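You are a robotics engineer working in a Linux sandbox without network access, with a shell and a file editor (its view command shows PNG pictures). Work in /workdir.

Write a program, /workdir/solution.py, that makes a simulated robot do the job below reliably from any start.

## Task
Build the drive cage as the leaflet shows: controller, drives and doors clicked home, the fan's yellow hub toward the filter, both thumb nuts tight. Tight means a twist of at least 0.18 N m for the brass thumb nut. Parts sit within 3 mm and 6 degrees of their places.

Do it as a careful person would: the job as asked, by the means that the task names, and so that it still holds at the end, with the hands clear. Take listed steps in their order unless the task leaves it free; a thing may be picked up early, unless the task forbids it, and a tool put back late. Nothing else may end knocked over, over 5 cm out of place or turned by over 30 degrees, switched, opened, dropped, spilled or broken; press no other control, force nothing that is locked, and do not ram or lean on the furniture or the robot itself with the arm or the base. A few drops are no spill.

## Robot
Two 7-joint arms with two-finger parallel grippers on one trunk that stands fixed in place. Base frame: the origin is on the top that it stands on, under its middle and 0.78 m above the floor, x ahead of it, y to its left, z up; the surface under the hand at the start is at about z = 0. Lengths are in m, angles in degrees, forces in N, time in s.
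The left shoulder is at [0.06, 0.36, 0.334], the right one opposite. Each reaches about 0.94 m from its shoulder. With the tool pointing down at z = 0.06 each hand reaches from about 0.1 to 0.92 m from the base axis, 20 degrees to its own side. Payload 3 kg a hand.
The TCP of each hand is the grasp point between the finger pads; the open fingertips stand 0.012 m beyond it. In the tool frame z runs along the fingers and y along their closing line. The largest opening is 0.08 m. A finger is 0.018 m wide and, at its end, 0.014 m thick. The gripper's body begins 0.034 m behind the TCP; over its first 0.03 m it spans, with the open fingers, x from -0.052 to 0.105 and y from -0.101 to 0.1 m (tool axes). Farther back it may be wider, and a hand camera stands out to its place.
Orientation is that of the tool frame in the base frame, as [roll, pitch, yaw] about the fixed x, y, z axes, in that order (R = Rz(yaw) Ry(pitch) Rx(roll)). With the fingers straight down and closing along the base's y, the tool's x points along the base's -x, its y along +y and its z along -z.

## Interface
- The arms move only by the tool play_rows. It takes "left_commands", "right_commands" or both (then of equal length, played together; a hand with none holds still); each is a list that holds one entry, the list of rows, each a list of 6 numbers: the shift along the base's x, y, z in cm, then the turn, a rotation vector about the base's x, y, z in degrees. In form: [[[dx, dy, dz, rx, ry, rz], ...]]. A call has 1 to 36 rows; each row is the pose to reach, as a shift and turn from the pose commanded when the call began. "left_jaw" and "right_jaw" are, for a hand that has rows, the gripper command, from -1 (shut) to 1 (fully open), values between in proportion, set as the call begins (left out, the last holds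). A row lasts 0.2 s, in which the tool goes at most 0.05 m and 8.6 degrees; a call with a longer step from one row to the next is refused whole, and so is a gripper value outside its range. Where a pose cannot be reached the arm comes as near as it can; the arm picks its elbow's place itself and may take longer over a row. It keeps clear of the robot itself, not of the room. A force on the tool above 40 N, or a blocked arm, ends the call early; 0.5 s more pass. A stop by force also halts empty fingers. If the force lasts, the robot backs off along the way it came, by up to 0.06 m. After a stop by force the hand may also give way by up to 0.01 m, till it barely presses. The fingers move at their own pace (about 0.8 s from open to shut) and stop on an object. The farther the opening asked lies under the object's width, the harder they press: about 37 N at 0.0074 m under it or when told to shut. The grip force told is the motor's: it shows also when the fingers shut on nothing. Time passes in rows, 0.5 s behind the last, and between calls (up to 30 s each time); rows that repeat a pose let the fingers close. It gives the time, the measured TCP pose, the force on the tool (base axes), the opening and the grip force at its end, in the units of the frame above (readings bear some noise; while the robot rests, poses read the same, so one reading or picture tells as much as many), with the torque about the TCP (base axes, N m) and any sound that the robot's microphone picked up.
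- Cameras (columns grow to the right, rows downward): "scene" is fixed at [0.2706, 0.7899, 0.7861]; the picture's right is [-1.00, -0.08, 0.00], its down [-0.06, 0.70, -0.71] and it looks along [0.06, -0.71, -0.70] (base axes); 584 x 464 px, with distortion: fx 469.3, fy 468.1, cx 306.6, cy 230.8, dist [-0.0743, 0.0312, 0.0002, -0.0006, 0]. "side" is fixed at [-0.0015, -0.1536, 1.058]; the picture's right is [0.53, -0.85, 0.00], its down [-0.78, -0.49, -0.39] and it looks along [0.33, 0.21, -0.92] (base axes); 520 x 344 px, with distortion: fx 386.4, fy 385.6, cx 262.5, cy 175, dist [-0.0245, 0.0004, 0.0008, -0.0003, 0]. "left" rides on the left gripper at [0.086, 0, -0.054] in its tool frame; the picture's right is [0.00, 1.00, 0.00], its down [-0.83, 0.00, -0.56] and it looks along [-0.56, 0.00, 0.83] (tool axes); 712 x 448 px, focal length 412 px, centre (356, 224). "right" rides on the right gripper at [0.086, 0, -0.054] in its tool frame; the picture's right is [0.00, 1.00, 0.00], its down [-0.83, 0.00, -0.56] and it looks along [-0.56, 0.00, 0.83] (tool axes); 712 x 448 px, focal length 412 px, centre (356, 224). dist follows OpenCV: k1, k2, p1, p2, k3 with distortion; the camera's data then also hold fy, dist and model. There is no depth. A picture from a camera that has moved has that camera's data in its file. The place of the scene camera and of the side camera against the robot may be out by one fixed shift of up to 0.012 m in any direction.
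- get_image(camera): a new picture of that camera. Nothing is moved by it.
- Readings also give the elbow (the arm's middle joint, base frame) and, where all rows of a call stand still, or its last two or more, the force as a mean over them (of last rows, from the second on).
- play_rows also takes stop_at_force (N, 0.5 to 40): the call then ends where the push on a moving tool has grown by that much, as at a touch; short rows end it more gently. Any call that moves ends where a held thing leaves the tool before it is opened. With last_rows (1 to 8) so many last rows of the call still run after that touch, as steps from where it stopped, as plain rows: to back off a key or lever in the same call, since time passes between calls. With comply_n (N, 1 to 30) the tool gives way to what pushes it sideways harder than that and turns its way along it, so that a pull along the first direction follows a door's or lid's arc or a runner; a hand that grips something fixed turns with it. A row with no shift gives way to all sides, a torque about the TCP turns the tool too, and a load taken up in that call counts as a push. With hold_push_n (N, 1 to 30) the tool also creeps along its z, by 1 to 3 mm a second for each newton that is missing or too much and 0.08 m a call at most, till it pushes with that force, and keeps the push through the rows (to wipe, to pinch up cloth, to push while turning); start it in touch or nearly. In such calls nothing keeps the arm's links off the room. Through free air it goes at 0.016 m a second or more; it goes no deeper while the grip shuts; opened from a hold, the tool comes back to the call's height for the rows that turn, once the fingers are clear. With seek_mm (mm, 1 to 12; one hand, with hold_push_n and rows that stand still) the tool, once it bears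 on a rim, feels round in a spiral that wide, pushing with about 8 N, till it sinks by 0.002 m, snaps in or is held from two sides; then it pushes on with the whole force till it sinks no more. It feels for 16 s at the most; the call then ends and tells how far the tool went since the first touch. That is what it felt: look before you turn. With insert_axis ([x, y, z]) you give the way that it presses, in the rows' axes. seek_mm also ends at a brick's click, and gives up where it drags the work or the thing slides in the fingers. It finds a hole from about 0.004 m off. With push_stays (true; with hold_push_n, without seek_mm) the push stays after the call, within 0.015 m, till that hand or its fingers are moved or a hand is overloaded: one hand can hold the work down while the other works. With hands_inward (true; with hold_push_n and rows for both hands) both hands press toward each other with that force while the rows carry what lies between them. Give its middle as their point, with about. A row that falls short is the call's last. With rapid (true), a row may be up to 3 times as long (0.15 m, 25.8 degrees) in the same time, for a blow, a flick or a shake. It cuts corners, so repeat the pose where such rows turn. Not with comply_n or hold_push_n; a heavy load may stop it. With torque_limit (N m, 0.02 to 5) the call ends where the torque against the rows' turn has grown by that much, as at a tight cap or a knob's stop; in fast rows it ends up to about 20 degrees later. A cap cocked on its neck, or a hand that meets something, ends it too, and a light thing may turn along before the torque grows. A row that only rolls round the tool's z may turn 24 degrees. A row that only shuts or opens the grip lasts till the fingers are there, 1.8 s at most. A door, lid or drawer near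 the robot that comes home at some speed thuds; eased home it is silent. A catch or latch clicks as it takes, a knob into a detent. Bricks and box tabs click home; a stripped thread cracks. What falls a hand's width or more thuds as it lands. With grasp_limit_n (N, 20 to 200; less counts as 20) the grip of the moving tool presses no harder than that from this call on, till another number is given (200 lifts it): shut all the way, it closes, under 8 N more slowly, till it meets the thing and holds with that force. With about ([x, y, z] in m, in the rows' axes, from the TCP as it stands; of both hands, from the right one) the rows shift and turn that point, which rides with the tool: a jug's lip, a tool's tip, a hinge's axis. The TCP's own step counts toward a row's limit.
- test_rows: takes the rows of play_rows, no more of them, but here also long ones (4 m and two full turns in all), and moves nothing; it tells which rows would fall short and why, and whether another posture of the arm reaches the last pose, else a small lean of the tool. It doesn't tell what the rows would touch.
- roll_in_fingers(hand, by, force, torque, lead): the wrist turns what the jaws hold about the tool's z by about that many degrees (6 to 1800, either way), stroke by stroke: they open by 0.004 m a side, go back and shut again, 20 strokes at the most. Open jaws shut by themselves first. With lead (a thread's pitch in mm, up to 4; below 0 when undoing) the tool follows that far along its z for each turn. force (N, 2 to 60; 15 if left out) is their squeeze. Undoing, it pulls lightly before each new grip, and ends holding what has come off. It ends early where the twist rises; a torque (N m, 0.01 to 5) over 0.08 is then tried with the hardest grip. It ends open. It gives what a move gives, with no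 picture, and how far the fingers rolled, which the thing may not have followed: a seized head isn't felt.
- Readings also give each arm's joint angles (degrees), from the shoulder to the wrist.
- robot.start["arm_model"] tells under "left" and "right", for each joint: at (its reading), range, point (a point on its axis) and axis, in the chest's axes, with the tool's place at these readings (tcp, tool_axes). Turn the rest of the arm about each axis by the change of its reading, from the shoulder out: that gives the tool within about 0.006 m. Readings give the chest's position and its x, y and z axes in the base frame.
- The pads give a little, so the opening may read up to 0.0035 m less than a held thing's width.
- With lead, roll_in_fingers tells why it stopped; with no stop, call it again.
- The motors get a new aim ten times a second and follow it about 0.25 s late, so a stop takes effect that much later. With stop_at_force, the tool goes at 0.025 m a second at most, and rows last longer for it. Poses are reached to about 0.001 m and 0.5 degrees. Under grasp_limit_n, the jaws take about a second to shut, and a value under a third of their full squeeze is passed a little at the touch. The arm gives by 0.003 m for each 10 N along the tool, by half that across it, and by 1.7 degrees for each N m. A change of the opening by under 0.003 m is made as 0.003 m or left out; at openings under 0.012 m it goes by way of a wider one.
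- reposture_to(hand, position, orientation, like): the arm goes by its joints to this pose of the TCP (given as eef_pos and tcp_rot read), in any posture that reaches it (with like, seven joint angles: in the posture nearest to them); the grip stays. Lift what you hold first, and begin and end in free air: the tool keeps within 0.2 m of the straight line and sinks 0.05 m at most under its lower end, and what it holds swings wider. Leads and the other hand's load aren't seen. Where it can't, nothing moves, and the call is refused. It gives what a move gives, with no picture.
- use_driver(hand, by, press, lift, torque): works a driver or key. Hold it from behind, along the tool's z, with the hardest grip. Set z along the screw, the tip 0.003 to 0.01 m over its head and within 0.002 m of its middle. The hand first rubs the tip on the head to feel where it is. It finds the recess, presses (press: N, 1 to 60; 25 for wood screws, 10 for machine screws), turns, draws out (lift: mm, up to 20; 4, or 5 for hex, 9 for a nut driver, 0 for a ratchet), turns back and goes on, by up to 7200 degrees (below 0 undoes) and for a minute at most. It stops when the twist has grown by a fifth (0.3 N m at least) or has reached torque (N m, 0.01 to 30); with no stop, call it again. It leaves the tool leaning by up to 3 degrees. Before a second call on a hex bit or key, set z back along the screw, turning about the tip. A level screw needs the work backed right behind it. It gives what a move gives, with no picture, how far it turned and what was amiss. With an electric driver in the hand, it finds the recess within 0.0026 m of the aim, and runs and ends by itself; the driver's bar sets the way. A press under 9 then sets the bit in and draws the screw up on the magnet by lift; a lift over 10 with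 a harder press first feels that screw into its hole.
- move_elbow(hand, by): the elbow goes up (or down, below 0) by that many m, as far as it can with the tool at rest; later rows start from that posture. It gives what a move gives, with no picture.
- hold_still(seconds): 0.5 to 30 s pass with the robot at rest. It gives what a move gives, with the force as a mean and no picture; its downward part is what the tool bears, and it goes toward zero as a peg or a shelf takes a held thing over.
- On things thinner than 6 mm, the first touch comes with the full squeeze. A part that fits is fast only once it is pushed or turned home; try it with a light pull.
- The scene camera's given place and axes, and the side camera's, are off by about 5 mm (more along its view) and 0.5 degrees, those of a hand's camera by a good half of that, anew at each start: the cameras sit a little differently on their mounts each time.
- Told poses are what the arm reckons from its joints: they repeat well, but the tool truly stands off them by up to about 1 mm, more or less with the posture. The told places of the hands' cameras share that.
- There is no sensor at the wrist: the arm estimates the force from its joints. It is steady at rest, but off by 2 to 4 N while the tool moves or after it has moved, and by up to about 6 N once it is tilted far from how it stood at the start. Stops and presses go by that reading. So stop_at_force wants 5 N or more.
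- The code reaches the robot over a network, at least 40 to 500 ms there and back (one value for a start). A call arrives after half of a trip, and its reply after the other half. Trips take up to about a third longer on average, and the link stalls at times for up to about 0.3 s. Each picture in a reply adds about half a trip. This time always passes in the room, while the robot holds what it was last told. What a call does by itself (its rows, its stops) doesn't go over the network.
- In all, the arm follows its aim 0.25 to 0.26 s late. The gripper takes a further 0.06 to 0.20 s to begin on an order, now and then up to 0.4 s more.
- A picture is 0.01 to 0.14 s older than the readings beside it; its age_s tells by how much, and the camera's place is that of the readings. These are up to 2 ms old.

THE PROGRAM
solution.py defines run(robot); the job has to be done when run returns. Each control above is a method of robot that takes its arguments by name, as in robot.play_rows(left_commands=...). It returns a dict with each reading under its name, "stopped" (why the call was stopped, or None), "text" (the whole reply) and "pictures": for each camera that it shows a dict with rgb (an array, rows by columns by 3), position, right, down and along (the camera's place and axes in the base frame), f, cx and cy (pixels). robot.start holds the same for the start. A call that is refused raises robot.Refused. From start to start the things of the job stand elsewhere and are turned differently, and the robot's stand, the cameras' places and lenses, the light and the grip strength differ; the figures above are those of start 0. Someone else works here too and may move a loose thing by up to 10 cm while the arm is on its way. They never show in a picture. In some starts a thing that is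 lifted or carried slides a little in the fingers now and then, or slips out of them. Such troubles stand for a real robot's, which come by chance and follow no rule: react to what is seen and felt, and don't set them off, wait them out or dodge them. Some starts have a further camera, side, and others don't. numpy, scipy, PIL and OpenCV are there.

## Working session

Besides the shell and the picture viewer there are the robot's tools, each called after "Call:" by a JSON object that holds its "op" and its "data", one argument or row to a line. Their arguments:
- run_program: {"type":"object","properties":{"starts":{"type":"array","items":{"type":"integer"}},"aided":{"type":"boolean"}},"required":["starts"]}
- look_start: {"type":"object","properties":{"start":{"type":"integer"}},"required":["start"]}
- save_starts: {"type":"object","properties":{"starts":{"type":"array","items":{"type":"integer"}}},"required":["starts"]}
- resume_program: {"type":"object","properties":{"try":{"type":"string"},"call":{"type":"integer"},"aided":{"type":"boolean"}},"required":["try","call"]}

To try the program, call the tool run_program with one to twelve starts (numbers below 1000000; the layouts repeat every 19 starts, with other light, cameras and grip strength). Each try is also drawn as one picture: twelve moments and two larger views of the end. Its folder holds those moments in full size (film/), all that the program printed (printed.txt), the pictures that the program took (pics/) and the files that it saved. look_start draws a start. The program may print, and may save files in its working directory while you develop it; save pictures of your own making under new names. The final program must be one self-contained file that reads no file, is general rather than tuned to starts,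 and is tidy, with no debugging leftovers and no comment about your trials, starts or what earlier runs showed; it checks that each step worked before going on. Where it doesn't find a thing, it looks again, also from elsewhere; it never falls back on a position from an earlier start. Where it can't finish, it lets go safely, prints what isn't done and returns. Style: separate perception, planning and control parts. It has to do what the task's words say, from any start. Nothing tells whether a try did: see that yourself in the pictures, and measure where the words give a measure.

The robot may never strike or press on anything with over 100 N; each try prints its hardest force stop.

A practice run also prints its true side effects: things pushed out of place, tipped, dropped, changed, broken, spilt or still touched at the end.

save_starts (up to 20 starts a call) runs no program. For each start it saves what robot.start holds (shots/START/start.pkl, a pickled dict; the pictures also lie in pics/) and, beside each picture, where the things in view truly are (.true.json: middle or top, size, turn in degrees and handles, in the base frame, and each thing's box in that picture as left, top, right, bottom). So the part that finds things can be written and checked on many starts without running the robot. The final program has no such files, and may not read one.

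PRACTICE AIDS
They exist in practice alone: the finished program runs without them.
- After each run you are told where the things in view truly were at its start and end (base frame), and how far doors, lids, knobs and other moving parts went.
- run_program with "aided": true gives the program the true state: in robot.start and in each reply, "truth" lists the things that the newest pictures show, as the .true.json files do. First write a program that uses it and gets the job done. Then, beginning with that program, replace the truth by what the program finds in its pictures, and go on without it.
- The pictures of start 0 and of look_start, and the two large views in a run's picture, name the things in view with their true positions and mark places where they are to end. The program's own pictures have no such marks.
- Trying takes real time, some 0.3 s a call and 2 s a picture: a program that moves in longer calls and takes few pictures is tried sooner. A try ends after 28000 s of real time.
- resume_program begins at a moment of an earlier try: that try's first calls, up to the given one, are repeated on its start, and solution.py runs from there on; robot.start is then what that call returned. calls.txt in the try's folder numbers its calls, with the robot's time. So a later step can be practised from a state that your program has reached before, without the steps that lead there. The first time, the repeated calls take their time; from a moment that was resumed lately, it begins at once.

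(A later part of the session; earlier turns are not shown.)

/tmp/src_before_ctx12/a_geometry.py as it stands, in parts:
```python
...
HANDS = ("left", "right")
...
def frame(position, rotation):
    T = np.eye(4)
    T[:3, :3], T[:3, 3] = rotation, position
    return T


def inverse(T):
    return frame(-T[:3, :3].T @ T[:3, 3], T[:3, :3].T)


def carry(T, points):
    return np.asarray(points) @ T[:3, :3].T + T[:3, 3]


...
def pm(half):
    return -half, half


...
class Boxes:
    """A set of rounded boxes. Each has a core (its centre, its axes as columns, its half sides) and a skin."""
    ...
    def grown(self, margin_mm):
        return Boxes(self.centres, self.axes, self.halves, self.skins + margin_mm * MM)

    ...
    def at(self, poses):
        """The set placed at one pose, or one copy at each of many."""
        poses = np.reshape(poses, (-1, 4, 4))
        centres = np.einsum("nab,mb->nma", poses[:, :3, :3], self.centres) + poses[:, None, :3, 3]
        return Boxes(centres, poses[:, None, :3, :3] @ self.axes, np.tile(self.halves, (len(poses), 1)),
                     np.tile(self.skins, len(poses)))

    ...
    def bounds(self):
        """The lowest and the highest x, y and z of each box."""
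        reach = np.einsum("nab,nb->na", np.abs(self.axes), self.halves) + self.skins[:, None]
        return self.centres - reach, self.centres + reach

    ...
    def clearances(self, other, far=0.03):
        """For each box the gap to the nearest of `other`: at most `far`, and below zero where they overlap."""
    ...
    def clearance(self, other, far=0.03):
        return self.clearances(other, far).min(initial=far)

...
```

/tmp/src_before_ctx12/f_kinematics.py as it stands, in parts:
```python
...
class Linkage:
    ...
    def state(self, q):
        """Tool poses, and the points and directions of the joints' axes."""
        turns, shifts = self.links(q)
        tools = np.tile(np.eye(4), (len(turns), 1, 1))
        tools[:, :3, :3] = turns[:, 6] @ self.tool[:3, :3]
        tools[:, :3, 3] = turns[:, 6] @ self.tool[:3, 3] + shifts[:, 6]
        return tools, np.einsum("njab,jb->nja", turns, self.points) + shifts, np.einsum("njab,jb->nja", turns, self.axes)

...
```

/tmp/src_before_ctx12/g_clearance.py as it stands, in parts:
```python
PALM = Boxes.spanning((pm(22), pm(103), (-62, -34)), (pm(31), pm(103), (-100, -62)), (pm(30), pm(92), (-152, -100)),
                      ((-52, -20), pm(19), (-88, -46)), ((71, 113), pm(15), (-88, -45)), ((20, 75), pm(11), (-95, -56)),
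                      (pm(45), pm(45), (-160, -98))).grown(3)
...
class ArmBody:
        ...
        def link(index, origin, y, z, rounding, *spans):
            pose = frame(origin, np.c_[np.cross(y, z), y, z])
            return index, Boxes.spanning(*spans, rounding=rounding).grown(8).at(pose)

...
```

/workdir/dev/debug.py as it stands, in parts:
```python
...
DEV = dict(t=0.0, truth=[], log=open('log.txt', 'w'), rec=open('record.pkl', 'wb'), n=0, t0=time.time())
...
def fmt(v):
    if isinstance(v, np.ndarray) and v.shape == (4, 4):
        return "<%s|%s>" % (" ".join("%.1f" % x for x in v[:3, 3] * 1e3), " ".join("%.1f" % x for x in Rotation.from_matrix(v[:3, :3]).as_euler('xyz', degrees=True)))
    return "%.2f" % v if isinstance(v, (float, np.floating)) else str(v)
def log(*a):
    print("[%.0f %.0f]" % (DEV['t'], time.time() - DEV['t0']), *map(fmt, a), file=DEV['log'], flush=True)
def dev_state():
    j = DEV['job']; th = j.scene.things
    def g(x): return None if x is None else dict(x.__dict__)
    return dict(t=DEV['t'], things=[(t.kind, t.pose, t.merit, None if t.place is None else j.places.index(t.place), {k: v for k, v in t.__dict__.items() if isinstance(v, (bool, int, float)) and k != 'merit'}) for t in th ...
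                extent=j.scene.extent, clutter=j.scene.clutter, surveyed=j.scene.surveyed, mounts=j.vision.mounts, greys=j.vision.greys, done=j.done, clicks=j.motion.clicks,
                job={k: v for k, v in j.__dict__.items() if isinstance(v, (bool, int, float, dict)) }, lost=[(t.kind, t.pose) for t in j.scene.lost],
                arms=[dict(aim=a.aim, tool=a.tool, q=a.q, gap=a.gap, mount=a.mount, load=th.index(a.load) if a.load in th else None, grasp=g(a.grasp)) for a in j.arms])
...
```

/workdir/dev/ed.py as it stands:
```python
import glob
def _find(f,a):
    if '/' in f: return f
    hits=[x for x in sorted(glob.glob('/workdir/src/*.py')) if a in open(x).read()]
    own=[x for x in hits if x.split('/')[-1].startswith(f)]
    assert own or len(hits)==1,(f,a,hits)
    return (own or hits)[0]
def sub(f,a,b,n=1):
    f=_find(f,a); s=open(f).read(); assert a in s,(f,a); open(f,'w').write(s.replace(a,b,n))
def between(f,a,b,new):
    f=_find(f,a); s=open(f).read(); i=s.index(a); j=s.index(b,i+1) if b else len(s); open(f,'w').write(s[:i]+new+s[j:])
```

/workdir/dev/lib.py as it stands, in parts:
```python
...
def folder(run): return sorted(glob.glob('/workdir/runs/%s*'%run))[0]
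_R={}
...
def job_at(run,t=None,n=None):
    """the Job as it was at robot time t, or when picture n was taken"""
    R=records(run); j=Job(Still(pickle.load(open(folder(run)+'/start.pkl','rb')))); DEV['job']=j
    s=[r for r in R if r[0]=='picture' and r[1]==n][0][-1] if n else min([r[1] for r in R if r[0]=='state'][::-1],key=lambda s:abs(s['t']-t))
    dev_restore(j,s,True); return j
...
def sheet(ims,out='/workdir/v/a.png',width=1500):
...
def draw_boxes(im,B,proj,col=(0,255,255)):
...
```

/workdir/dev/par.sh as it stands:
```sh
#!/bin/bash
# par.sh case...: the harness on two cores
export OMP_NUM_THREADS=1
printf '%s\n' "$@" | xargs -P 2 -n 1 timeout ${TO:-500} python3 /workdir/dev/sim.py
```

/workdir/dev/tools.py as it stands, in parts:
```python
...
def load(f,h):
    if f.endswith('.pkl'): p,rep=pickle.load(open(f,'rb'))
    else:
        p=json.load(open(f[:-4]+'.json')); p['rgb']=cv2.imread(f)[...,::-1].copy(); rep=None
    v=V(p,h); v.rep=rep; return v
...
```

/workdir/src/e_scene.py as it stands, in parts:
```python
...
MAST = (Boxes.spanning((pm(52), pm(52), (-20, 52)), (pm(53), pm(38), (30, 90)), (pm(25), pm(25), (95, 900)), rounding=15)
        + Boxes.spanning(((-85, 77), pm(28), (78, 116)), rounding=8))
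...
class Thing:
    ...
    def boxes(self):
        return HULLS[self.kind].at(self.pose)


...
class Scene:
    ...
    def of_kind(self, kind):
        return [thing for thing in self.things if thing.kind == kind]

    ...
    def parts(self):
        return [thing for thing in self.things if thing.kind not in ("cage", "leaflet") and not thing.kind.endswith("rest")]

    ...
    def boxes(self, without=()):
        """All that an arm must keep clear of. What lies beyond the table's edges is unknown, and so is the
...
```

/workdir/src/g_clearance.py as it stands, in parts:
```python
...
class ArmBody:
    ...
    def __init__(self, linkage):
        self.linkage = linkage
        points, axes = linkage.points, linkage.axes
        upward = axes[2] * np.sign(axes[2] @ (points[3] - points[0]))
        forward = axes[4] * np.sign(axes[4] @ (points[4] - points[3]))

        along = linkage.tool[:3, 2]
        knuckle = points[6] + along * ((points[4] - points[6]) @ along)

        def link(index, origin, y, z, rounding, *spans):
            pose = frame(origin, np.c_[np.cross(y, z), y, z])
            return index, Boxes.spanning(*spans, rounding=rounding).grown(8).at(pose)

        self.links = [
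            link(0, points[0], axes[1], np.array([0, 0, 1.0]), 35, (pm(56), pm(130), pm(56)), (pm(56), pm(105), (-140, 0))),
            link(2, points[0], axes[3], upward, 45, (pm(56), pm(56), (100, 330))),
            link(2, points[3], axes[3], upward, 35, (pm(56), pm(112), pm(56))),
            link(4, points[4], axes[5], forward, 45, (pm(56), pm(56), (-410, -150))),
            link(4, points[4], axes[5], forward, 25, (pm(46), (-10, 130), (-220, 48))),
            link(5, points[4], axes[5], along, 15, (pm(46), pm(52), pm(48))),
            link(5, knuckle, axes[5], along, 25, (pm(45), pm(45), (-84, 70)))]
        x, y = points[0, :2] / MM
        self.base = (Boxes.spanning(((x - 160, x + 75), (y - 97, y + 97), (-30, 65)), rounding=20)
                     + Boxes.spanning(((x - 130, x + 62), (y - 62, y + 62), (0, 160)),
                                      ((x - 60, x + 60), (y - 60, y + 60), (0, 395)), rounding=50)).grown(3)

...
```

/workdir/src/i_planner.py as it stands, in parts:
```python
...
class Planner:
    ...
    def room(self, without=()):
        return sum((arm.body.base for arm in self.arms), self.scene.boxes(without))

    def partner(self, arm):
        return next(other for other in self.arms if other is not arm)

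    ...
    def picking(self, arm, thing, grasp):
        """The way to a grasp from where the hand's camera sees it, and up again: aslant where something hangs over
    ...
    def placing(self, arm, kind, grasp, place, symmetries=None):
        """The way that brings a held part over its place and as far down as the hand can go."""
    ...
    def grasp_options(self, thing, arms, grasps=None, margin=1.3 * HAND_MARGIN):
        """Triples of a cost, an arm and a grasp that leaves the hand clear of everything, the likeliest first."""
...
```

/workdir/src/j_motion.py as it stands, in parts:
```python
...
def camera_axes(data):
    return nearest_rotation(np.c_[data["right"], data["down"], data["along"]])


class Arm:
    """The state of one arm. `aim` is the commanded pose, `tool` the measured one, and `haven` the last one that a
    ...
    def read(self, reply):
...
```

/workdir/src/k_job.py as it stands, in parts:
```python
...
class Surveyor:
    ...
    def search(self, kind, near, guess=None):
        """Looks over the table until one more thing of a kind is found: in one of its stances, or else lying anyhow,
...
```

View /workdir/runs/043_start24/film.png

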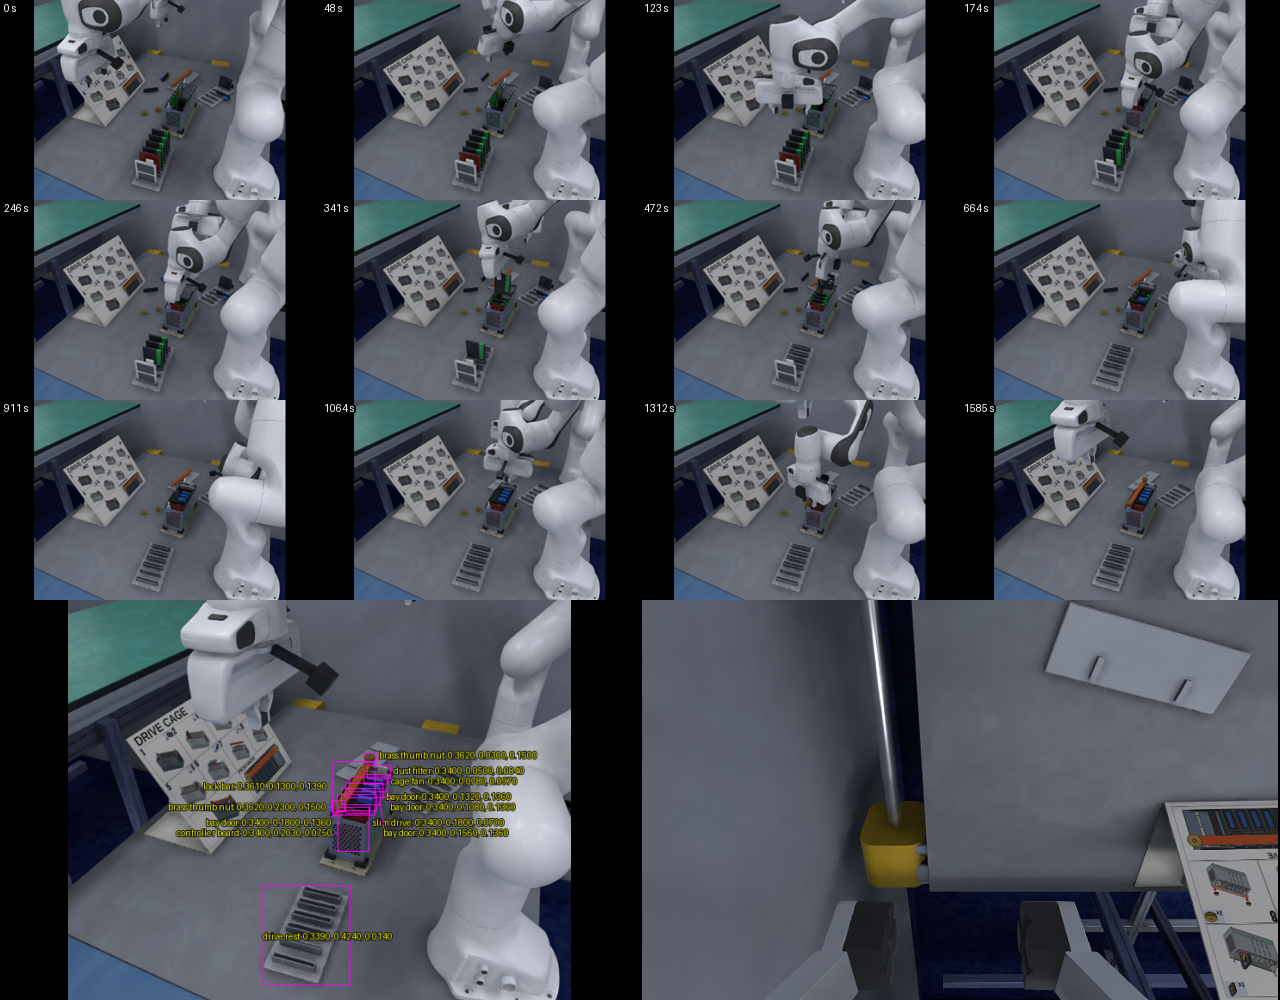

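```bash
cd /workdir && cat > /tmp/t5.py <<'E'
exec(open('/workdir/dev/lib.py').read())
run='043_start24'
for t in (947,965):
    j=job_at(run,t=t); a=j.arms[0]; print(t,np.round(a.q,1),fmt(a.tool))
    lo,hi=a.body.boxes(a.q).bounds()
    for l,h in zip(lo,hi): print('   ',np.round(l*1e3),np.round(h*1e3))
    print(np.round(a.linkage.state(a.q)[1][0]*1e3)); print(np.round(a.linkage.state(a.q)[2][0],2))
    b=j.arms[1]; print('other',np.round(b.q),fmt(b.tool))
E
OMP_NUM_THREADS=1 python3 /tmp/t5.py; grep -n "leant" runs/*/log.txt | cut -c1-330 | head -20; cat src/f_kinematics.py | sed -n 1,108p
```

```text
947 [ 11.8  24.9  -5.3 151.  -13.2  -6.2  19.5] <493.4 293.1 20.4|-179.7 10.2 179.0>
    [-23. 220. 270.] [143. 500. 398.]
    [-18. 244. 186.] [138. 476. 342.]
    [ 55. 270. 407.] [242. 412. 651.]
    [185. 202. 512.] [345. 448. 660.]
    [281. 248. 349.] [428. 387. 627.]
    [313. 294. 153.] [467. 466. 444.]
    [306. 257. 147.] [446. 395. 272.]
    [388. 236. 143.] [524. 355. 320.]
[[ 60. 360. 334.]
 [ 60. 360. 334.]
 [190. 333. 621.]
 [265. 325. 586.]
 [376. 326. 209.]
 [376. 326. 209.]
 [476. 295. 119.]]
[[ 0.    0.   -1.  ]
 [ 0.2   0.98 -0.  ]
 [-0.41  0.09 -0.91]
 [ 0.12  0.99  0.04]
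 [-0.08 -0.03  1.  ]
 [ 0.34  0.94  0.05]
 [-0.18  0.01  0.98]]
other [-11. -39.   1. 142.   1.  77. -11.] <400.3 -420.3 419.9|-179.9 0.0 179.9>
965 [ 11.9  24.6  -5.9 151.1 -16.4  -6.1  22.2] <493.5 292.8 22.5|-179.7 10.4 179.1>
    [-23. 220. 270.] [143. 500. 398.]
    [-18. 244. 186.] [138. 476. 342.]
    [ 55. 271. 408.] [240. 412. 651.]
    [184. 203. 513.] [343. 449. 661.]
    [279. 249. 351.] [428. 390. 629.]
    [314. 295. 155.] [471. 468. 446.]
    [305. 260. 148.] [448. 399. 274.]
    [387. 235. 144.] [523. 354. 321.]
[[ 60. 360. 334.]
 [ 60. 360. 334.]
 [189. 333. 621.]
 [263. 326. 587.]
 [376. 329. 211.]
 [376. 329. 211.]
 [475. 293. 121.]]
[[ 0.    0.   -1.  ]
 [ 0.21  0.98  0.  ]
 [-0.41  0.09 -0.91]
 [ 0.11  0.99  0.04]
 [-0.08 -0.03  1.  ]
 [ 0.39  0.92  0.06]
 [-0.18  0.01  0.98]]
other [-11. -39.   1. 142.   1.  77. -10.] <400.4 -420.1 419.9|-179.9 0.0 179.9>
runs/043_start24/log.txt:595:[947 745]    ! play_rows stopped in row 5 (left hand): the arm was blocked (forearm on something outside); the commanded pose is now the measured one {'the left forearm leant on something, up to 56 N': '', 'hardest press of base, trunk or arm so far': '53 N'} [0.4 0.  0.5] [ 0.2  0.4 -0.2]
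runs/043_start24/log.txt:598:[950 746]    ! play_rows  {'the left forearm leant on something, up to 6 N': '', 'hardest press of base, trunk or arm so far': '53 N'} [-0.3  0.6  0.3] [ 0.3  0.  -0.3]


# ======================================================================================
# Planning
# ======================================================================================

DOWN = frame((0, 0, 0), np.diag([-1.0, 1.0, -1.0]))  # the tool pointing down, its camera toward the robot


class Linkage:
    """The kinematics of one arm. Joint angles are in degrees, and all methods take many postures at once."""

    def __init__(self, model, chest):
        self.zero, self.range = np.array(model["at"], float), np.array(model["range"], float)
        self.points = carry(chest, model["point"])
        self.axes = unit(model["axis"]) @ chest[:3, :3].T
        self.tool = chest @ frame(model["tcp"], Rotation.from_matrix(np.array(model["tool_axes"]).T).as_matrix())
        self.cross = np.cross(np.eye(3)[None], self.axes[:, None])
        self.shoulder = self.points[0]

    def links(self, q):
        """How each link has moved from where it is in the model: rotations and shifts."""
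        angles = np.radians(np.atleast_2d(q) - self.zero)[..., None, None]
        turns = np.eye(3) + np.sin(angles) * self.cross + (1 - np.cos(angles)) * (self.cross @ self.cross)
        shifts = self.points - np.einsum("njab,jb->nja", turns, self.points)
        for j in range(1, 7):
            shifts[:, j] = shifts[:, j - 1] + np.einsum("nab,nb->na", turns[:, j - 1], shifts[:, j])
            turns[:, j] = turns[:, j - 1] @ turns[:, j]
        return turns, shifts

    def state(self, q):
        """Tool poses, and the points and directions of the joints' axes."""
        turns, shifts = self.links(q)
        tools = np.tile(np.eye(4), (len(turns), 1, 1))
        tools[:, :3, :3] = turns[:, 6] @ self.tool[:3, :3]
        tools[:, :3, 3] = turns[:, 6] @ self.tool[:3, 3] + shifts[:, 6]
        return tools, np.einsum("njab,jb->nja", turns, self.points) + shifts, np.einsum("njab,jb->nja", turns, self.axes)

    def follow(self, q, poses):
        """The paths that the arm takes along tool poses from each first posture, by least change. Those on which
        it falls short or comes near a limit are left out."""
        paths = np.atleast_2d(q)[:, None].astype(float)
        for goal in poses:
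            q = paths[:, -1]
            for _ in range(5):
                tools, points, axes = self.state(q)
                turns = np.cross(tools[:, :3, :3], goal[:3, :3], axisa=1, axisb=0).sum(1) / 2
                errors = np.c_[goal[:3, 3] - tools[:, :3, 3], turns][..., None]
                if np.abs(errors).max(initial=0) < 5e-4:
                    break
                rates = np.concatenate([np.cross(axes, tools[:, None, :3, 3] - points), axes], 2)
                q = q + np.degrees(rates @ np.linalg.solve(rates.transpose(0, 2, 1) @ rates + 1e-5 * np.eye(6), errors))[..., 0]
            good = (np.abs(errors).max((1, 2)) < 2e-3) & (self.leeway(q) > 3) & (np.abs(q - paths[:, -1]).max(1) < 35)
            paths = np.concatenate([paths, q[:, None]], 1)[good]
        return paths

    def postures(self, goal):
        """All postures for a tool pose, found for a row of angles of the last joint; the easiest first."""
        shoulder, elbow, wrist = self.points[0], self.points[3], self.points[4]
        last = np.radians(np.arange(self.range[6, 0] + 6, self.range[6, 1] - 5, 4.0) - self.zero[6])
        moved = goal @ inverse(self.tool)
        undo = self.spin(6, -last)
        sixth = moved[:3, :3] @ undo
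        centre = carry(moved, self.points[6] + undo @ (wrist - self.points[6]))
        upper, fore = (v - self.axes[3] * (v @ self.axes[3]) for v in (shoulder - elbow, wrist - elbow))
        cosine = (upper @ upper + fore @ fore - np.sum((centre - shoulder) ** 2, 1)) / (
            2 * np.linalg.norm(upper) * np.linalg.norm(fore))
        folded = self.angle_about(3, fore, upper)
        bend = folded - np.sign(folded) * np.arccos(np.clip(cosine, -1, 1))
        seen_from_wrist = np.einsum("nba,nb->na", sixth, shoulder - centre)
        seen_from_forearm = elbow - wrist + self.spin(3, -bend) @ (shoulder - elbow)
        found = []
        for wrist_side, shoulder_side in itertools.product((-1, 1), repeat=2):
            q5, q6, wrist_fits = self.two_turns(4, 5, seen_from_wrist, seen_from_forearm, wrist_side)
            third = sixth @ self.spin(5, -q6) @ self.spin(4, -q5) @ self.spin(3, -bend)
            q1, q2, _ = self.two_turns(0, 1, np.tile(self.axes[2], (len(last), 1)), third @ self.axes[2], shoulder_side)
            rest = self.spin(1, -q2) @ self.spin(0, -q1) @ third
            q3 = self.angle_about(2, self.axes[3], rest @ self.axes[3])
            q = self.zero + np.degrees(np.c_[q1, q2, q3, bend, q5, q6, last])
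            q = (q - self.range.mean(1) + 180) % 360 - 180 + self.range.mean(1)
            found.append(q[wrist_fits & (np.abs(cosine) < 1) & (self.leeway(q) > 4)])
        found = np.vstack(found)
        return found[np.argsort(self.strain(found))] if len(found) else found

    def spin(self, joint, angles):
        angles, cross = angles[:, None, None], self.cross[joint]
        return np.eye(3) + np.sin(angles) * cross + (1 - np.cos(angles)) * (cross @ cross)

    def angle_about(self, joint, a, b):
        axis = self.axes[joint]
        return np.arctan2(np.cross(a, b) @ axis, np.sum(a * b, -1) - (a @ axis) * (b @ axis))

    def two_turns(self, outer, inner, a, b, side):
        """The angles of two joints at right angles that turn the vectors a into b."""
        u, v = self.axes[outer], self.axes[inner]
        rest = np.sum(a * a, 1) - (b @ u) ** 2 - (a @ v) ** 2
        between = np.outer(b @ u, u) + np.outer(a @ v, v) + side * np.outer(np.sqrt(np.abs(rest)), np.cross(u, v))
        return self.angle_about(outer, between, b), self.angle_about(inner, a, between), rest > 0

    def strain(self, q):
        """How awkward postures are: a swung-out elbow, a twisted wrist, joints near their limits."""
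        axes = self.state(q)[2]
        near = np.maximum(0, 1 - np.minimum(q - self.range[:, 0], self.range[:, 1] - q) / [30, 30, 30, 12, 30, 25, 30])
        return 1.5 * np.abs(axes[:, 3, 2]) + np.abs(q[:, 2]) / 200 + np.abs(q[:, 4]) / 300 + 2 * np.sum(near ** 2, 1)

    def leeway(self, q):
        """Degrees from the nearest joint limit."""
        return np.minimum(q - self.range[:, 0], self.range[:, 1] - q).min(-1)
```

```bash
cd /workdir && cat > /tmp/t6.py <<'E'
exec(open('/workdir/dev/lib.py').read())
ims=[]
for run in ('043_start24','043_start25','043_start20','043_start21'):
  st=pickle.load(open(folder(run)+'/start.pkl','rb'))
  for cam in ('side','scene'):
    if cam not in st['pictures']: continue
    d=st['pictures'][cam]; im=cv2.resize(np.asarray(d['rgb'],np.uint8)[...,::-1].copy(),None,fx=1.3,fy=1.3)
    T=frame(d['position'],camera_axes(d))
    def proj(X):
        l=carry(inverse(T),X); return (np.c_[l[:,0]/l[:,2]*d['f']+d['cx'],l[:,1]/l[:,2]*d['f']+d['cy']])*1.3, l[:,2]>.05
    for h in HANDS:
        a=Arm(h,st); B=a.body.boxes(a.q,slice(3,6)).grown(-8); draw_boxes(im,Boxes(B.centres,B.axes,B.halves+B.skins[:,None],B.skins),proj)
    ims.append(im); print(run,cam)
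sheet(ims[:4],width=1600)
E
OMP_NUM_THREADS=1 python3 /tmp/t6.py
```

```text
043_start24 side
043_start24 scene
043_start25 side
043_start25 scene
043_start20 side
043_start20 scene
043_start21 side
043_start21 scene
```

View /workdir/v/a.png

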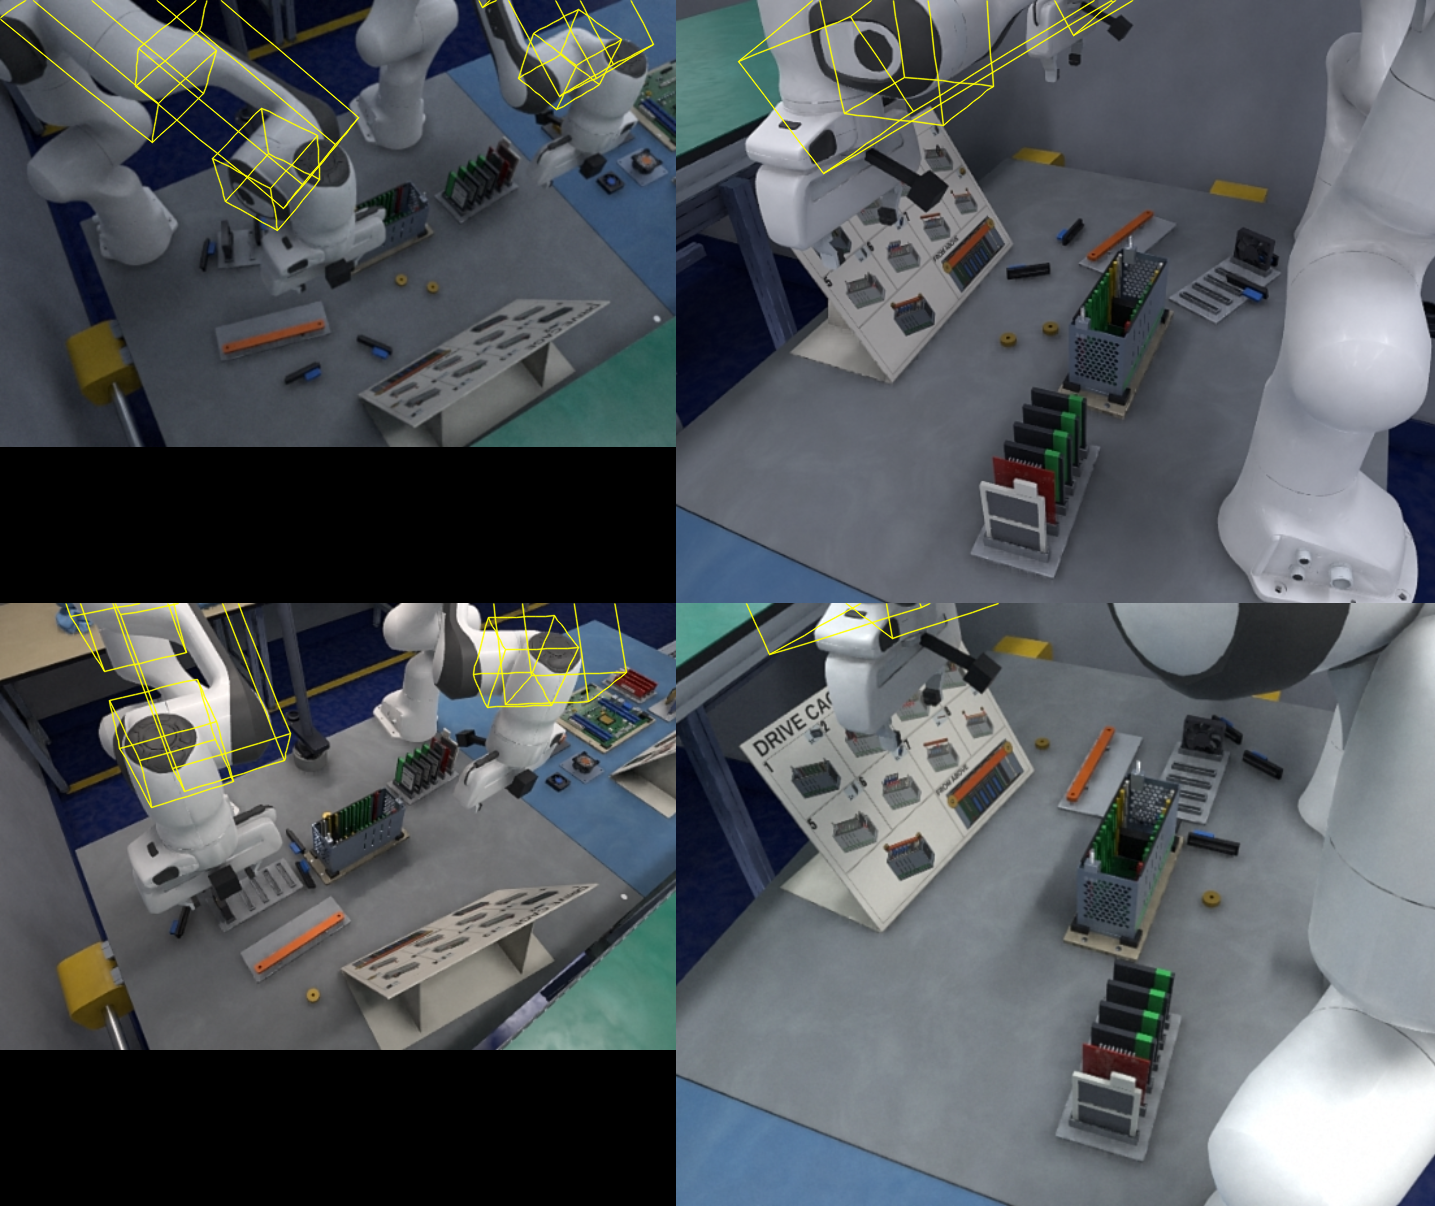

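```bash
cd /workdir && python3 - <<'E'
exec(open('dev/ed.py').read())
sub('g_', '''        forward = axes[4] * np.sign(axes[4] @ (points[4] - points[3]))

        along = linkage.tool[:3, 2]
''', '''        forward = axes[4] * np.sign(axes[4] @ (points[4] - points[3]))
        inward = -axes[5] * np.sign(points[0, 1])  # the arms are mirror images, and each forearm bulges inward
        along = linkage.tool[:3, 2]
''')
sub('g_', "link(4, points[4], axes[5], forward, 25, (pm(46), (-10, 130), (-220, 48))),", "link(4, points[4], inward, forward, 25, (pm(46), (-10, 130), (-220, 48))),")
E
cat > /tmp/t5.py <<'E'
exec(open('/workdir/dev/lib.py').read())
for t in (942,947,965):
    j=job_at('043_start24',t=t); a=j.arms[0]; print(t,np.round(a.body.boxes(a.q).clearances(j.planner.room(),far=.05)*1e3))
# all recorded runs: which way does axis 6 point in the model
for f in sorted(glob.glob('/workdir/runs/0[34]*/start.pkl'))[::5]:
    st=pickle.load(open(f,'rb')); print([ (np.round(st['arm_model'][h]['axis'][5],1).tolist(),round(st['arm_model'][h]['at'][4])) for h in HANDS])
E
OMP_NUM_THREADS=1 python3 /tmp/t5.py;  sed -i 's/slice(3,6)/slice(0,7)/; s/for cam in (.side.,.scene.)/for cam in ("side",)/' /tmp/t6.py; OMP_NUM_THREADS=1 python3 /tmp/t6.py
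```

```text
942 [-128. -129.   25.   50.   50.   44.   50.   50.]
947 [-128. -129.   24.   50.   50.   -7.   37.   50.]
965 [-128. -129.   24.   50.   50.   -6.   40.   50.]
[([0.2, 1.0, 0.0], 0), ([-0.3, 1.0, -0.0], 2)]
[([0.2, 1.0, -0.0], -1), ([-0.2, 1.0, 0.0], 3)]
[([-0.0, 1.0, 0.0], 0), ([-0.5, 0.9, 0.0], 0)]
[([-0.0, 1.0, 0.0], 0), ([-0.5, 0.9, 0.0], 0)]
[([0.2, 1.0, 0.0], 0), ([-0.4, 0.9, -0.0], 2)]
[([0.3, 1.0, 0.0], 1), ([-0.2, 1.0, -0.0], 2)]
[([0.5, 0.9, -0.0], 1), ([0.1, 1.0, 0.0], 0)]
[([0.3, 0.9, -0.0], -1), ([-0.0, 1.0, -0.0], 1)]
[([0.3, 1.0, 0.0], 1), ([-0.2, 1.0, 0.0], -1)]
[([0.2, 1.0, 0.0], 4), ([-0.2, 1.0, 0.0], 0)]
043_start24 side
043_start25 side
043_start20 side
043_start21 side
```

View /workdir/v/a.png

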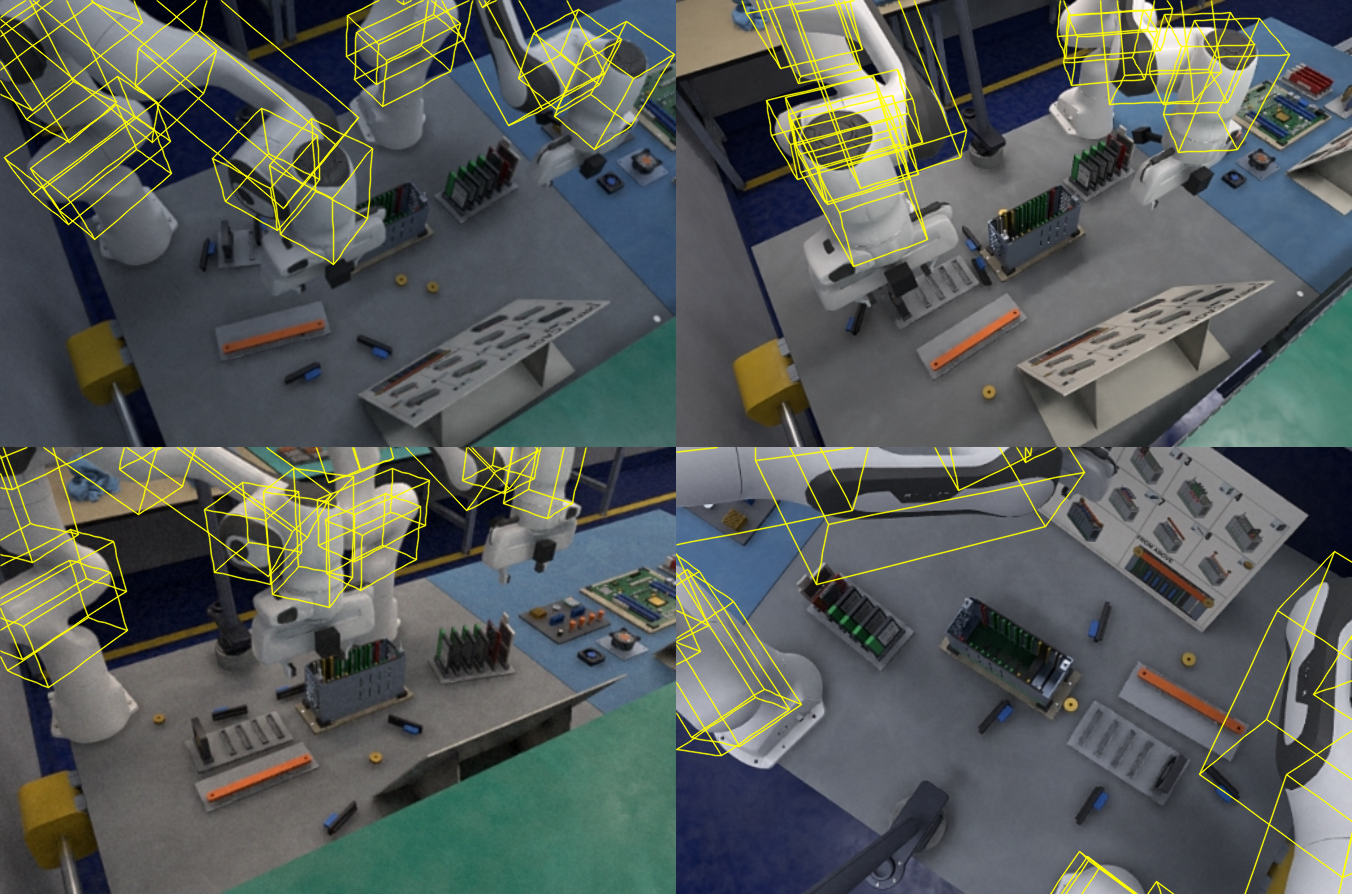

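```bash
cd /workdir && cat > /tmp/t5.py <<'E'
exec(open('/workdir/dev/lib.py').read())
import re
for f in sorted(glob.glob('/workdir/runs/0[34]*/log.txt')):
    run=f.split('/')[-2]
    if run<'036': continue
    for line in open(f):
        if 'would meet' in line:
            t=float(line[1:].split()[0])
            try: j=job_at(run,t=t+.5)
            except Exception as e: continue
            h=re.search(r'(left|right) hand',line).group(1); a=j.arms[HANDS.index(h)]; o=j.planner.partner(a)
            B=a.body.boxes(a.q,slice(3,None))+PALM.at(a.tool)
            print(run,t,h,re.search(r'would meet [^;]*',line).group(0),'mast',np.round(B.clearances(MAST,.06)*1e3).astype(int)[:5],'obase',round(B.clearance(o.body.base,.06)*1e3),'own',round(B.clearance(a.body.base,.06)*1e3),'other',round(B.clearance(o.boxes(),.06)*1e3))
    _R.clear()
E
OMP_NUM_THREADS=1 python3 /tmp/t5.py; grep -c "^\[.*refused" runs/043*/log.txt
```

```text
036_start13 399.0 left would meet the robot's body mast [60 60 60 60 60] obase 24 own 60 other 15
037_start14 885.0 right would meet the robot's body mast [60 60 60 60 60] obase 24 own 60 other 40
037_start14 1137.0 right would meet the robot's body mast [60 60 60 60 60] obase 23 own 60 other 29
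037_start18 1229.0 left would meet the robot's body mast [60 60 60 60 60] obase 0 own 60 other 1
038_start34 770.0 right would meet the robot's body mast [60 60 60 60 60] obase 23 own 60 other 15
039_start40 424.0 right would meet the robot's body mast [60 60 60 60 60] obase 21 own 60 other 52
039_start40 1164.0 left would meet the robot's body mast [60 15 60 60 60] obase 26 own 60 other 17
039_start47 2426.0 right would meet the robot's body mast [ 60 -34  40  60  60] obase 60 own 60 other 60
041_start42 353.0 right would meet the robot's body mast [60 60 60 60 60] obase 20 own 60 other 44
043_start21 1053.0 left would meet the robot's body mast [60 13 60 60 60] obase 26 own 60 other 16
runs/043_start20/log.txt:0
runs/043_start21/log.txt:0
runs/043_start23/log.txt:8
runs/043_start24/log.txt:0
runs/043_start25/log.txt:0
runs/043_start26/log.txt:2
runs/043_start27/log.txt:0
```

```bash
cd /workdir && cat dev/mkstates.py; time V=2 TO=280 dev/par.sh 0 1 2 3 4 5 6 7 8 9 | grep -v "hand nut"
```

```text
exec(open('/workdir/dev/lib.py').read())
DEV['log']=open('/dev/null','w')
def save(k,run,j):
    DEV['job']=j; st=pickle.load(open(folder(run)+'/start.pkl','rb'))
    st['pictures']={h:{a:b for a,b in d.items() if a!='rgb'} for h,d in st['pictures'].items()}
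    pickle.dump((st,dev_state()),open('/workdir/dev/states/%d.pkl'%k,'wb')); print(k,[t.kind[:2] for t in j.scene.things],flush=True)
for k in map(int,sys.argv[1:]):
    run={1:'023_start1'}.get(k) or os.path.basename([d for d in sorted(glob.glob('/workdir/runs/02[456]_start%d'%k))][-1])
    if run[:3] in('025','026'):
        j=job_at(run,t=1e9)
        n=open(folder(run)+'/log.txt').read().split('extent')[0].count('    pic '); ps=[picture(run,i+1,j.vision.greys) for i in range(n)]
        keep=[t for t in j.scene.things if t.kind not in('leaflet','cage')]; j.scene.things=[j.scene.cage]
        e=j.scene.extent; j.scene.extent=Scene().extent; j.vision.discover(j.vision.scans(ps),'leaflet',1); j.scene.extent=e; j.scene.things+=keep
    else:
        j,ps=survey_state(run); j.scene.extent=Scene().extent; j.scene.things=[j.scene.cage]; j.vision.discover(j.vision.scans(ps[:8]),'leaflet',1)
        j.scene.extent=table_extent(j.vision.scans(ps[:8]),j.scene.cage.pose[:2,3],j.scene.extent); sc=j.vision.scans(ps); need=[p.kind for p in j.places]
        for kind in SEARCH_ORDER: j.vision.discover(sc,kind,need.count(kind))
        for t in j.scene.parts(): j.vision.polish(t,ps)
        j.vision.find_rests(ps); j.scene.surveyed=True; del sc
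    if k==6:
        c=j.scene.of_kind('controller')[0]; c.pose=rivals_of(c)[0]
    for t in j.scene.parts():
        for stance,base in itertools.product(STANCES[t.kind],(0,.008,.015)):
            level=t.pose@inverse(stance.pose)
            if level[2,2]>np.cos(np.radians(6)) and abs(t.pose[2,3]-stance.pose[2,3]-base)<.0035:
                t.pose=stance.placed(*t.pose[:2,3],base,heading(level)); break
        else: print('   odd',t.kind,fmt(t.pose))
    save(k,run,j); _R.clear()
0:0 OK | cpu 43 robot 1047 calls 424 pics 152 picks 20 drops 0 {}
1:0 OK | cpu 48 robot 1075 calls 439 pics 154 picks 21 drops 0 {}
3:0 OK | cpu 68 robot 1038 calls 425 pics 150 picks 20 drops 0 {}
4:0 OK | cpu 74 robot 1107 calls 460 pics 157 picks 22 drops 0 {}
2:0 FAILED at 0: the controller doesn't go into its place | cpu 166 robot 785 calls 309 pics 124 picks 0 drops 0 {'controller: no hand can take it as it lies': 14}
5:0 OK | cpu 45 robot 1040 calls 422 pics 152 picks 20 drops 0 {}
6:0 OK | cpu 39 robot 1036 calls 415 pics 150 picks 19 drops 0 {}
      COLLISION rows right load table -1.52 <219.3 -82.3 14.8|-179.2 6.2 -155.9>
8:0 OK | cpu 34 robot 1079 calls 449 pics 156 picks 22 drops 0 {}
      COLLISION rows right load bar rest -1.91 <464.3 -255.3 21.5|-180.0 -0.0 -30.6>
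7:0 OK | cpu 65 robot 1074 calls 437 pics 154 picks 21 drops 0 {}
9:0 OK | cpu 48 robot 1084 calls 444 pics 154 picks 21 drops 0 {}
real	5m39.689s
user	10m29.170s
sys	0m10.044s
```

```bash
cd /workdir && cp -r dev/states /tmp/states_old && cat > dev/mkstates.py <<'E'
"""harness states from the newest real run of each layout, as it stood when its first part was picked"""
exec(open('/workdir/dev/lib.py').read())
import re
DEV['log']=open('/dev/null','w'); latest={}
for f in sorted(glob.glob('/workdir/runs/*/log.txt')):
    run=f.split('/')[-2]; text=open(f).read(); m=re.search(r'\[(\d+) \d+\] === fill controller',text)
    if run>'032' and m and 'resumed' not in text[:200]: latest[int(run.split('start')[1])%19]=run,float(m.group(1))
for k,(run,t) in sorted(latest.items()):
    j=job_at(run,t=t); st=pickle.load(open(folder(run)+'/start.pkl','rb'))
    st['pictures']={h:{a:b for a,b in d.items() if a!='rgb'} for h,d in st['pictures'].items()}
    pickle.dump((st,dev_state()),open('/workdir/dev/states/%d.pkl'%k,'wb')); print(k,run,len(j.scene.parts()),flush=True); _R.clear()
E
OMP_NUM_THREADS=1 python3 dev/mkstates.py; grep -h "pick contr" runs/043_start21/log.txt | cut -c1-160
cat > /tmp/t4.py <<'E'
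exec(open('/workdir/dev/lib.py').read())
j=job_at('043_start21',t=90)
th=j.scene.of_kind('controller')[0]; P=j.planner; place=j.places[0]
print(fmt(th.pose))
for cost,arm,g in P.grasp_options(th,j.arms)[:60]:
    pl=P.placing(arm,th.kind,g,place); w=P.picking(arm,th,g)
    if w or abs(g.family[2])>30 and arm.hand=='left': print(round(cost,2),arm.hand,g.family,fmt(th.pose@g.hold),pl and pl.effort,w and w.effort)
for t in np.arange(100,140,4):
    j=job_at('043_start21',t=t); a=j.arms[0]; print(t,np.round(a.q),fmt(a.tool),np.round(a.body.boxes(a.q,slice(1,None)).clearances(j.planner.room([a.load]),far=.05)*1e3), round(a.body.boxes(a.q,slice(4,5)).clearance(a.body.base,far=.05)*1e3))
E
OMP_NUM_THREADS=1 python3 /tmp/t4.py
```

```text
1 043_start20 14
2 043_start21 14
3 038_start22 14
4 043_start23 14
5 043_start24 14
6 043_start25 14
7 043_start26 14
8 043_start27 14
9 039_start47 14
10 032_start10 14
11 036_start11 14
12 038_start31 14
13 036_start13 14
14 038_start33 14
15 038_start34 14
16 038_start35 14
17 038_start36 14
18 039_start37 14
[108 284] pick controller left <253.8 357.7 63.0|-0.0 -0.0 -97.6> hold <0.0 0.0 49.0|180.0 44.0 90.0> 0.02
<253.8 357.7 63.0|-0.0 -0.0 -97.6>
0.43 left ('x', (-4, 4), -24, 180, 0) <253.8 357.8 109.0|179.9 24.0 -7.6> 0.10065547676929307 3.0353535829107137
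0.43 left ('x', (-4, 4), -24, 0, 0) <253.8 357.8 109.0|-179.9 -24.0 172.4> 0.10147234878719746 3.038378699579182
0.78 left ('x', (-4, 4), -34, 180, 0) <253.8 357.8 112.0|179.9 34.0 -7.6> 0.20907848532037931 0.9031873636136688
0.78 left ('x', (-4, 4), -34, 0, 0) <253.8 357.8 112.0|-179.9 -34.0 172.4> 0.21950646142106822 0.8792045723994198
1.13 left ('x', (-4, 4), -44, 0, 0) <253.8 357.8 112.0|-179.9 -44.0 172.4> 0.11275223845550397 0.18725251375035945
1.13 left ('x', (-4, 4), -44, 180, 0) <253.8 357.8 112.0|179.9 44.0 -7.6> 0.11624532989541328 0.3562909048388508
1.3 right ('x', (-4, 4), 0, 180, 0) <253.8 357.8 109.0|180.0 0.0 -7.6> 0.808908776981219 2.0851583114507
1.37 right ('x', (-4, 4), -12, 180, 0) <253.8 357.8 109.0|180.0 12.0 -7.6> 0.3346999852139158 1.0613300920458648
1.37 right ('x', (-4, 4), -12, 0, 0) <253.8 357.8 109.0|-180.0 -12.0 172.4> 0.33575374470873787 1.418515211563728
1.51 right ('x', (-4, 4), -24, 0, 0) <253.8 357.8 109.0|-179.9 -24.0 172.4> 0.10711121095390719 0.5447403393175345
1.51 right ('x', (-4, 4), -24, 180, 0) <253.8 357.8 109.0|179.9 24.0 -7.6> 0.10738949668265031 0.5446811470339687
1.85 right ('x', (-4, 4), -34, 180, 0) <253.8 357.8 112.0|179.9 34.0 -7.6> 0.17324622345710566 0.5676312296860293
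1.85 right ('x', (-4, 4), -34, 0, 0) <253.8 357.8 112.0|-179.9 -34.0 172.4> 0.1735468660781817 0.5677554604704436
2.2 right ('x', (-4, 4), -44, 0, 0) <253.8 357.8 112.0|-179.9 -44.0 172.4> 0.21529155259280353 1.0699254502356434
2.2 right ('x', (-4, 4), -44, 180, 0) <253.8 357.8 112.0|179.9 44.0 -7.6> 0.21542847994113112 1.0686581081930473
100 [  58.  -62.  -38.  166.  -35.   74. -184.] <319.6 271.9 287.5|-179.7 0.5 -52.7> [22. 50. 50. 50. 50. 50.] 50
104 [  58.  -62.  -38.  166.  -35.   74. -184.] <319.6 271.9 287.5|-179.7 0.5 -52.7> [22. 50. 50. 50. 50. 50.] 50
108 [  58.  -62.  -38.  166.  -35.   74. -184.] <319.6 271.9 287.5|-179.7 0.5 -52.7> [22. 50. 50. 50. 50. 50.] 50
112 [  58.  -62.  -38.  166.  -35.   74. -184.] <319.6 271.9 287.2|-179.8 0.6 -52.6> [22. 50. 50. 50. 50. 50.] 50
116 [  -5.   -6.   10.  148.   -2.   81. -183.] <329.9 347.5 191.3|-179.8 44.0 -7.5> [27. 50. 50. 50. 50. 50.] 50
120 [  -6.   -6.    9.  156.   -1.   74. -182.] <291.2 354.0 155.2|-179.6 43.8 -5.4> [27. 50. 50. 50. 50. 50.] 50
124 [  -6.   -4.    9.  163.   -2.   64. -182.] <253.0 358.3 114.7|-179.5 43.8 -5.4> [27. 50. 50. 50. 50. 50.] 50
128 [  -5.  -10.    8.  164.   -1.   70. -182.] <252.4 358.5 140.0|-179.6 43.8 -5.4> [26. 50. 50. 50. 50. 50.] 50
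132 [  -7.  -32.    9.  155.    0.  101. -186.] <252.4 358.8 296.4|-179.5 43.8 -5.4> [24. 50. 50. 50. 50. 50.] 50
136 [  28.   -3.    4.  128.   21.   94. -155.] <340.1 101.3 296.4|179.8 43.8 -0.2> [27. 50. 50. 50. 50. 50.] 50
```

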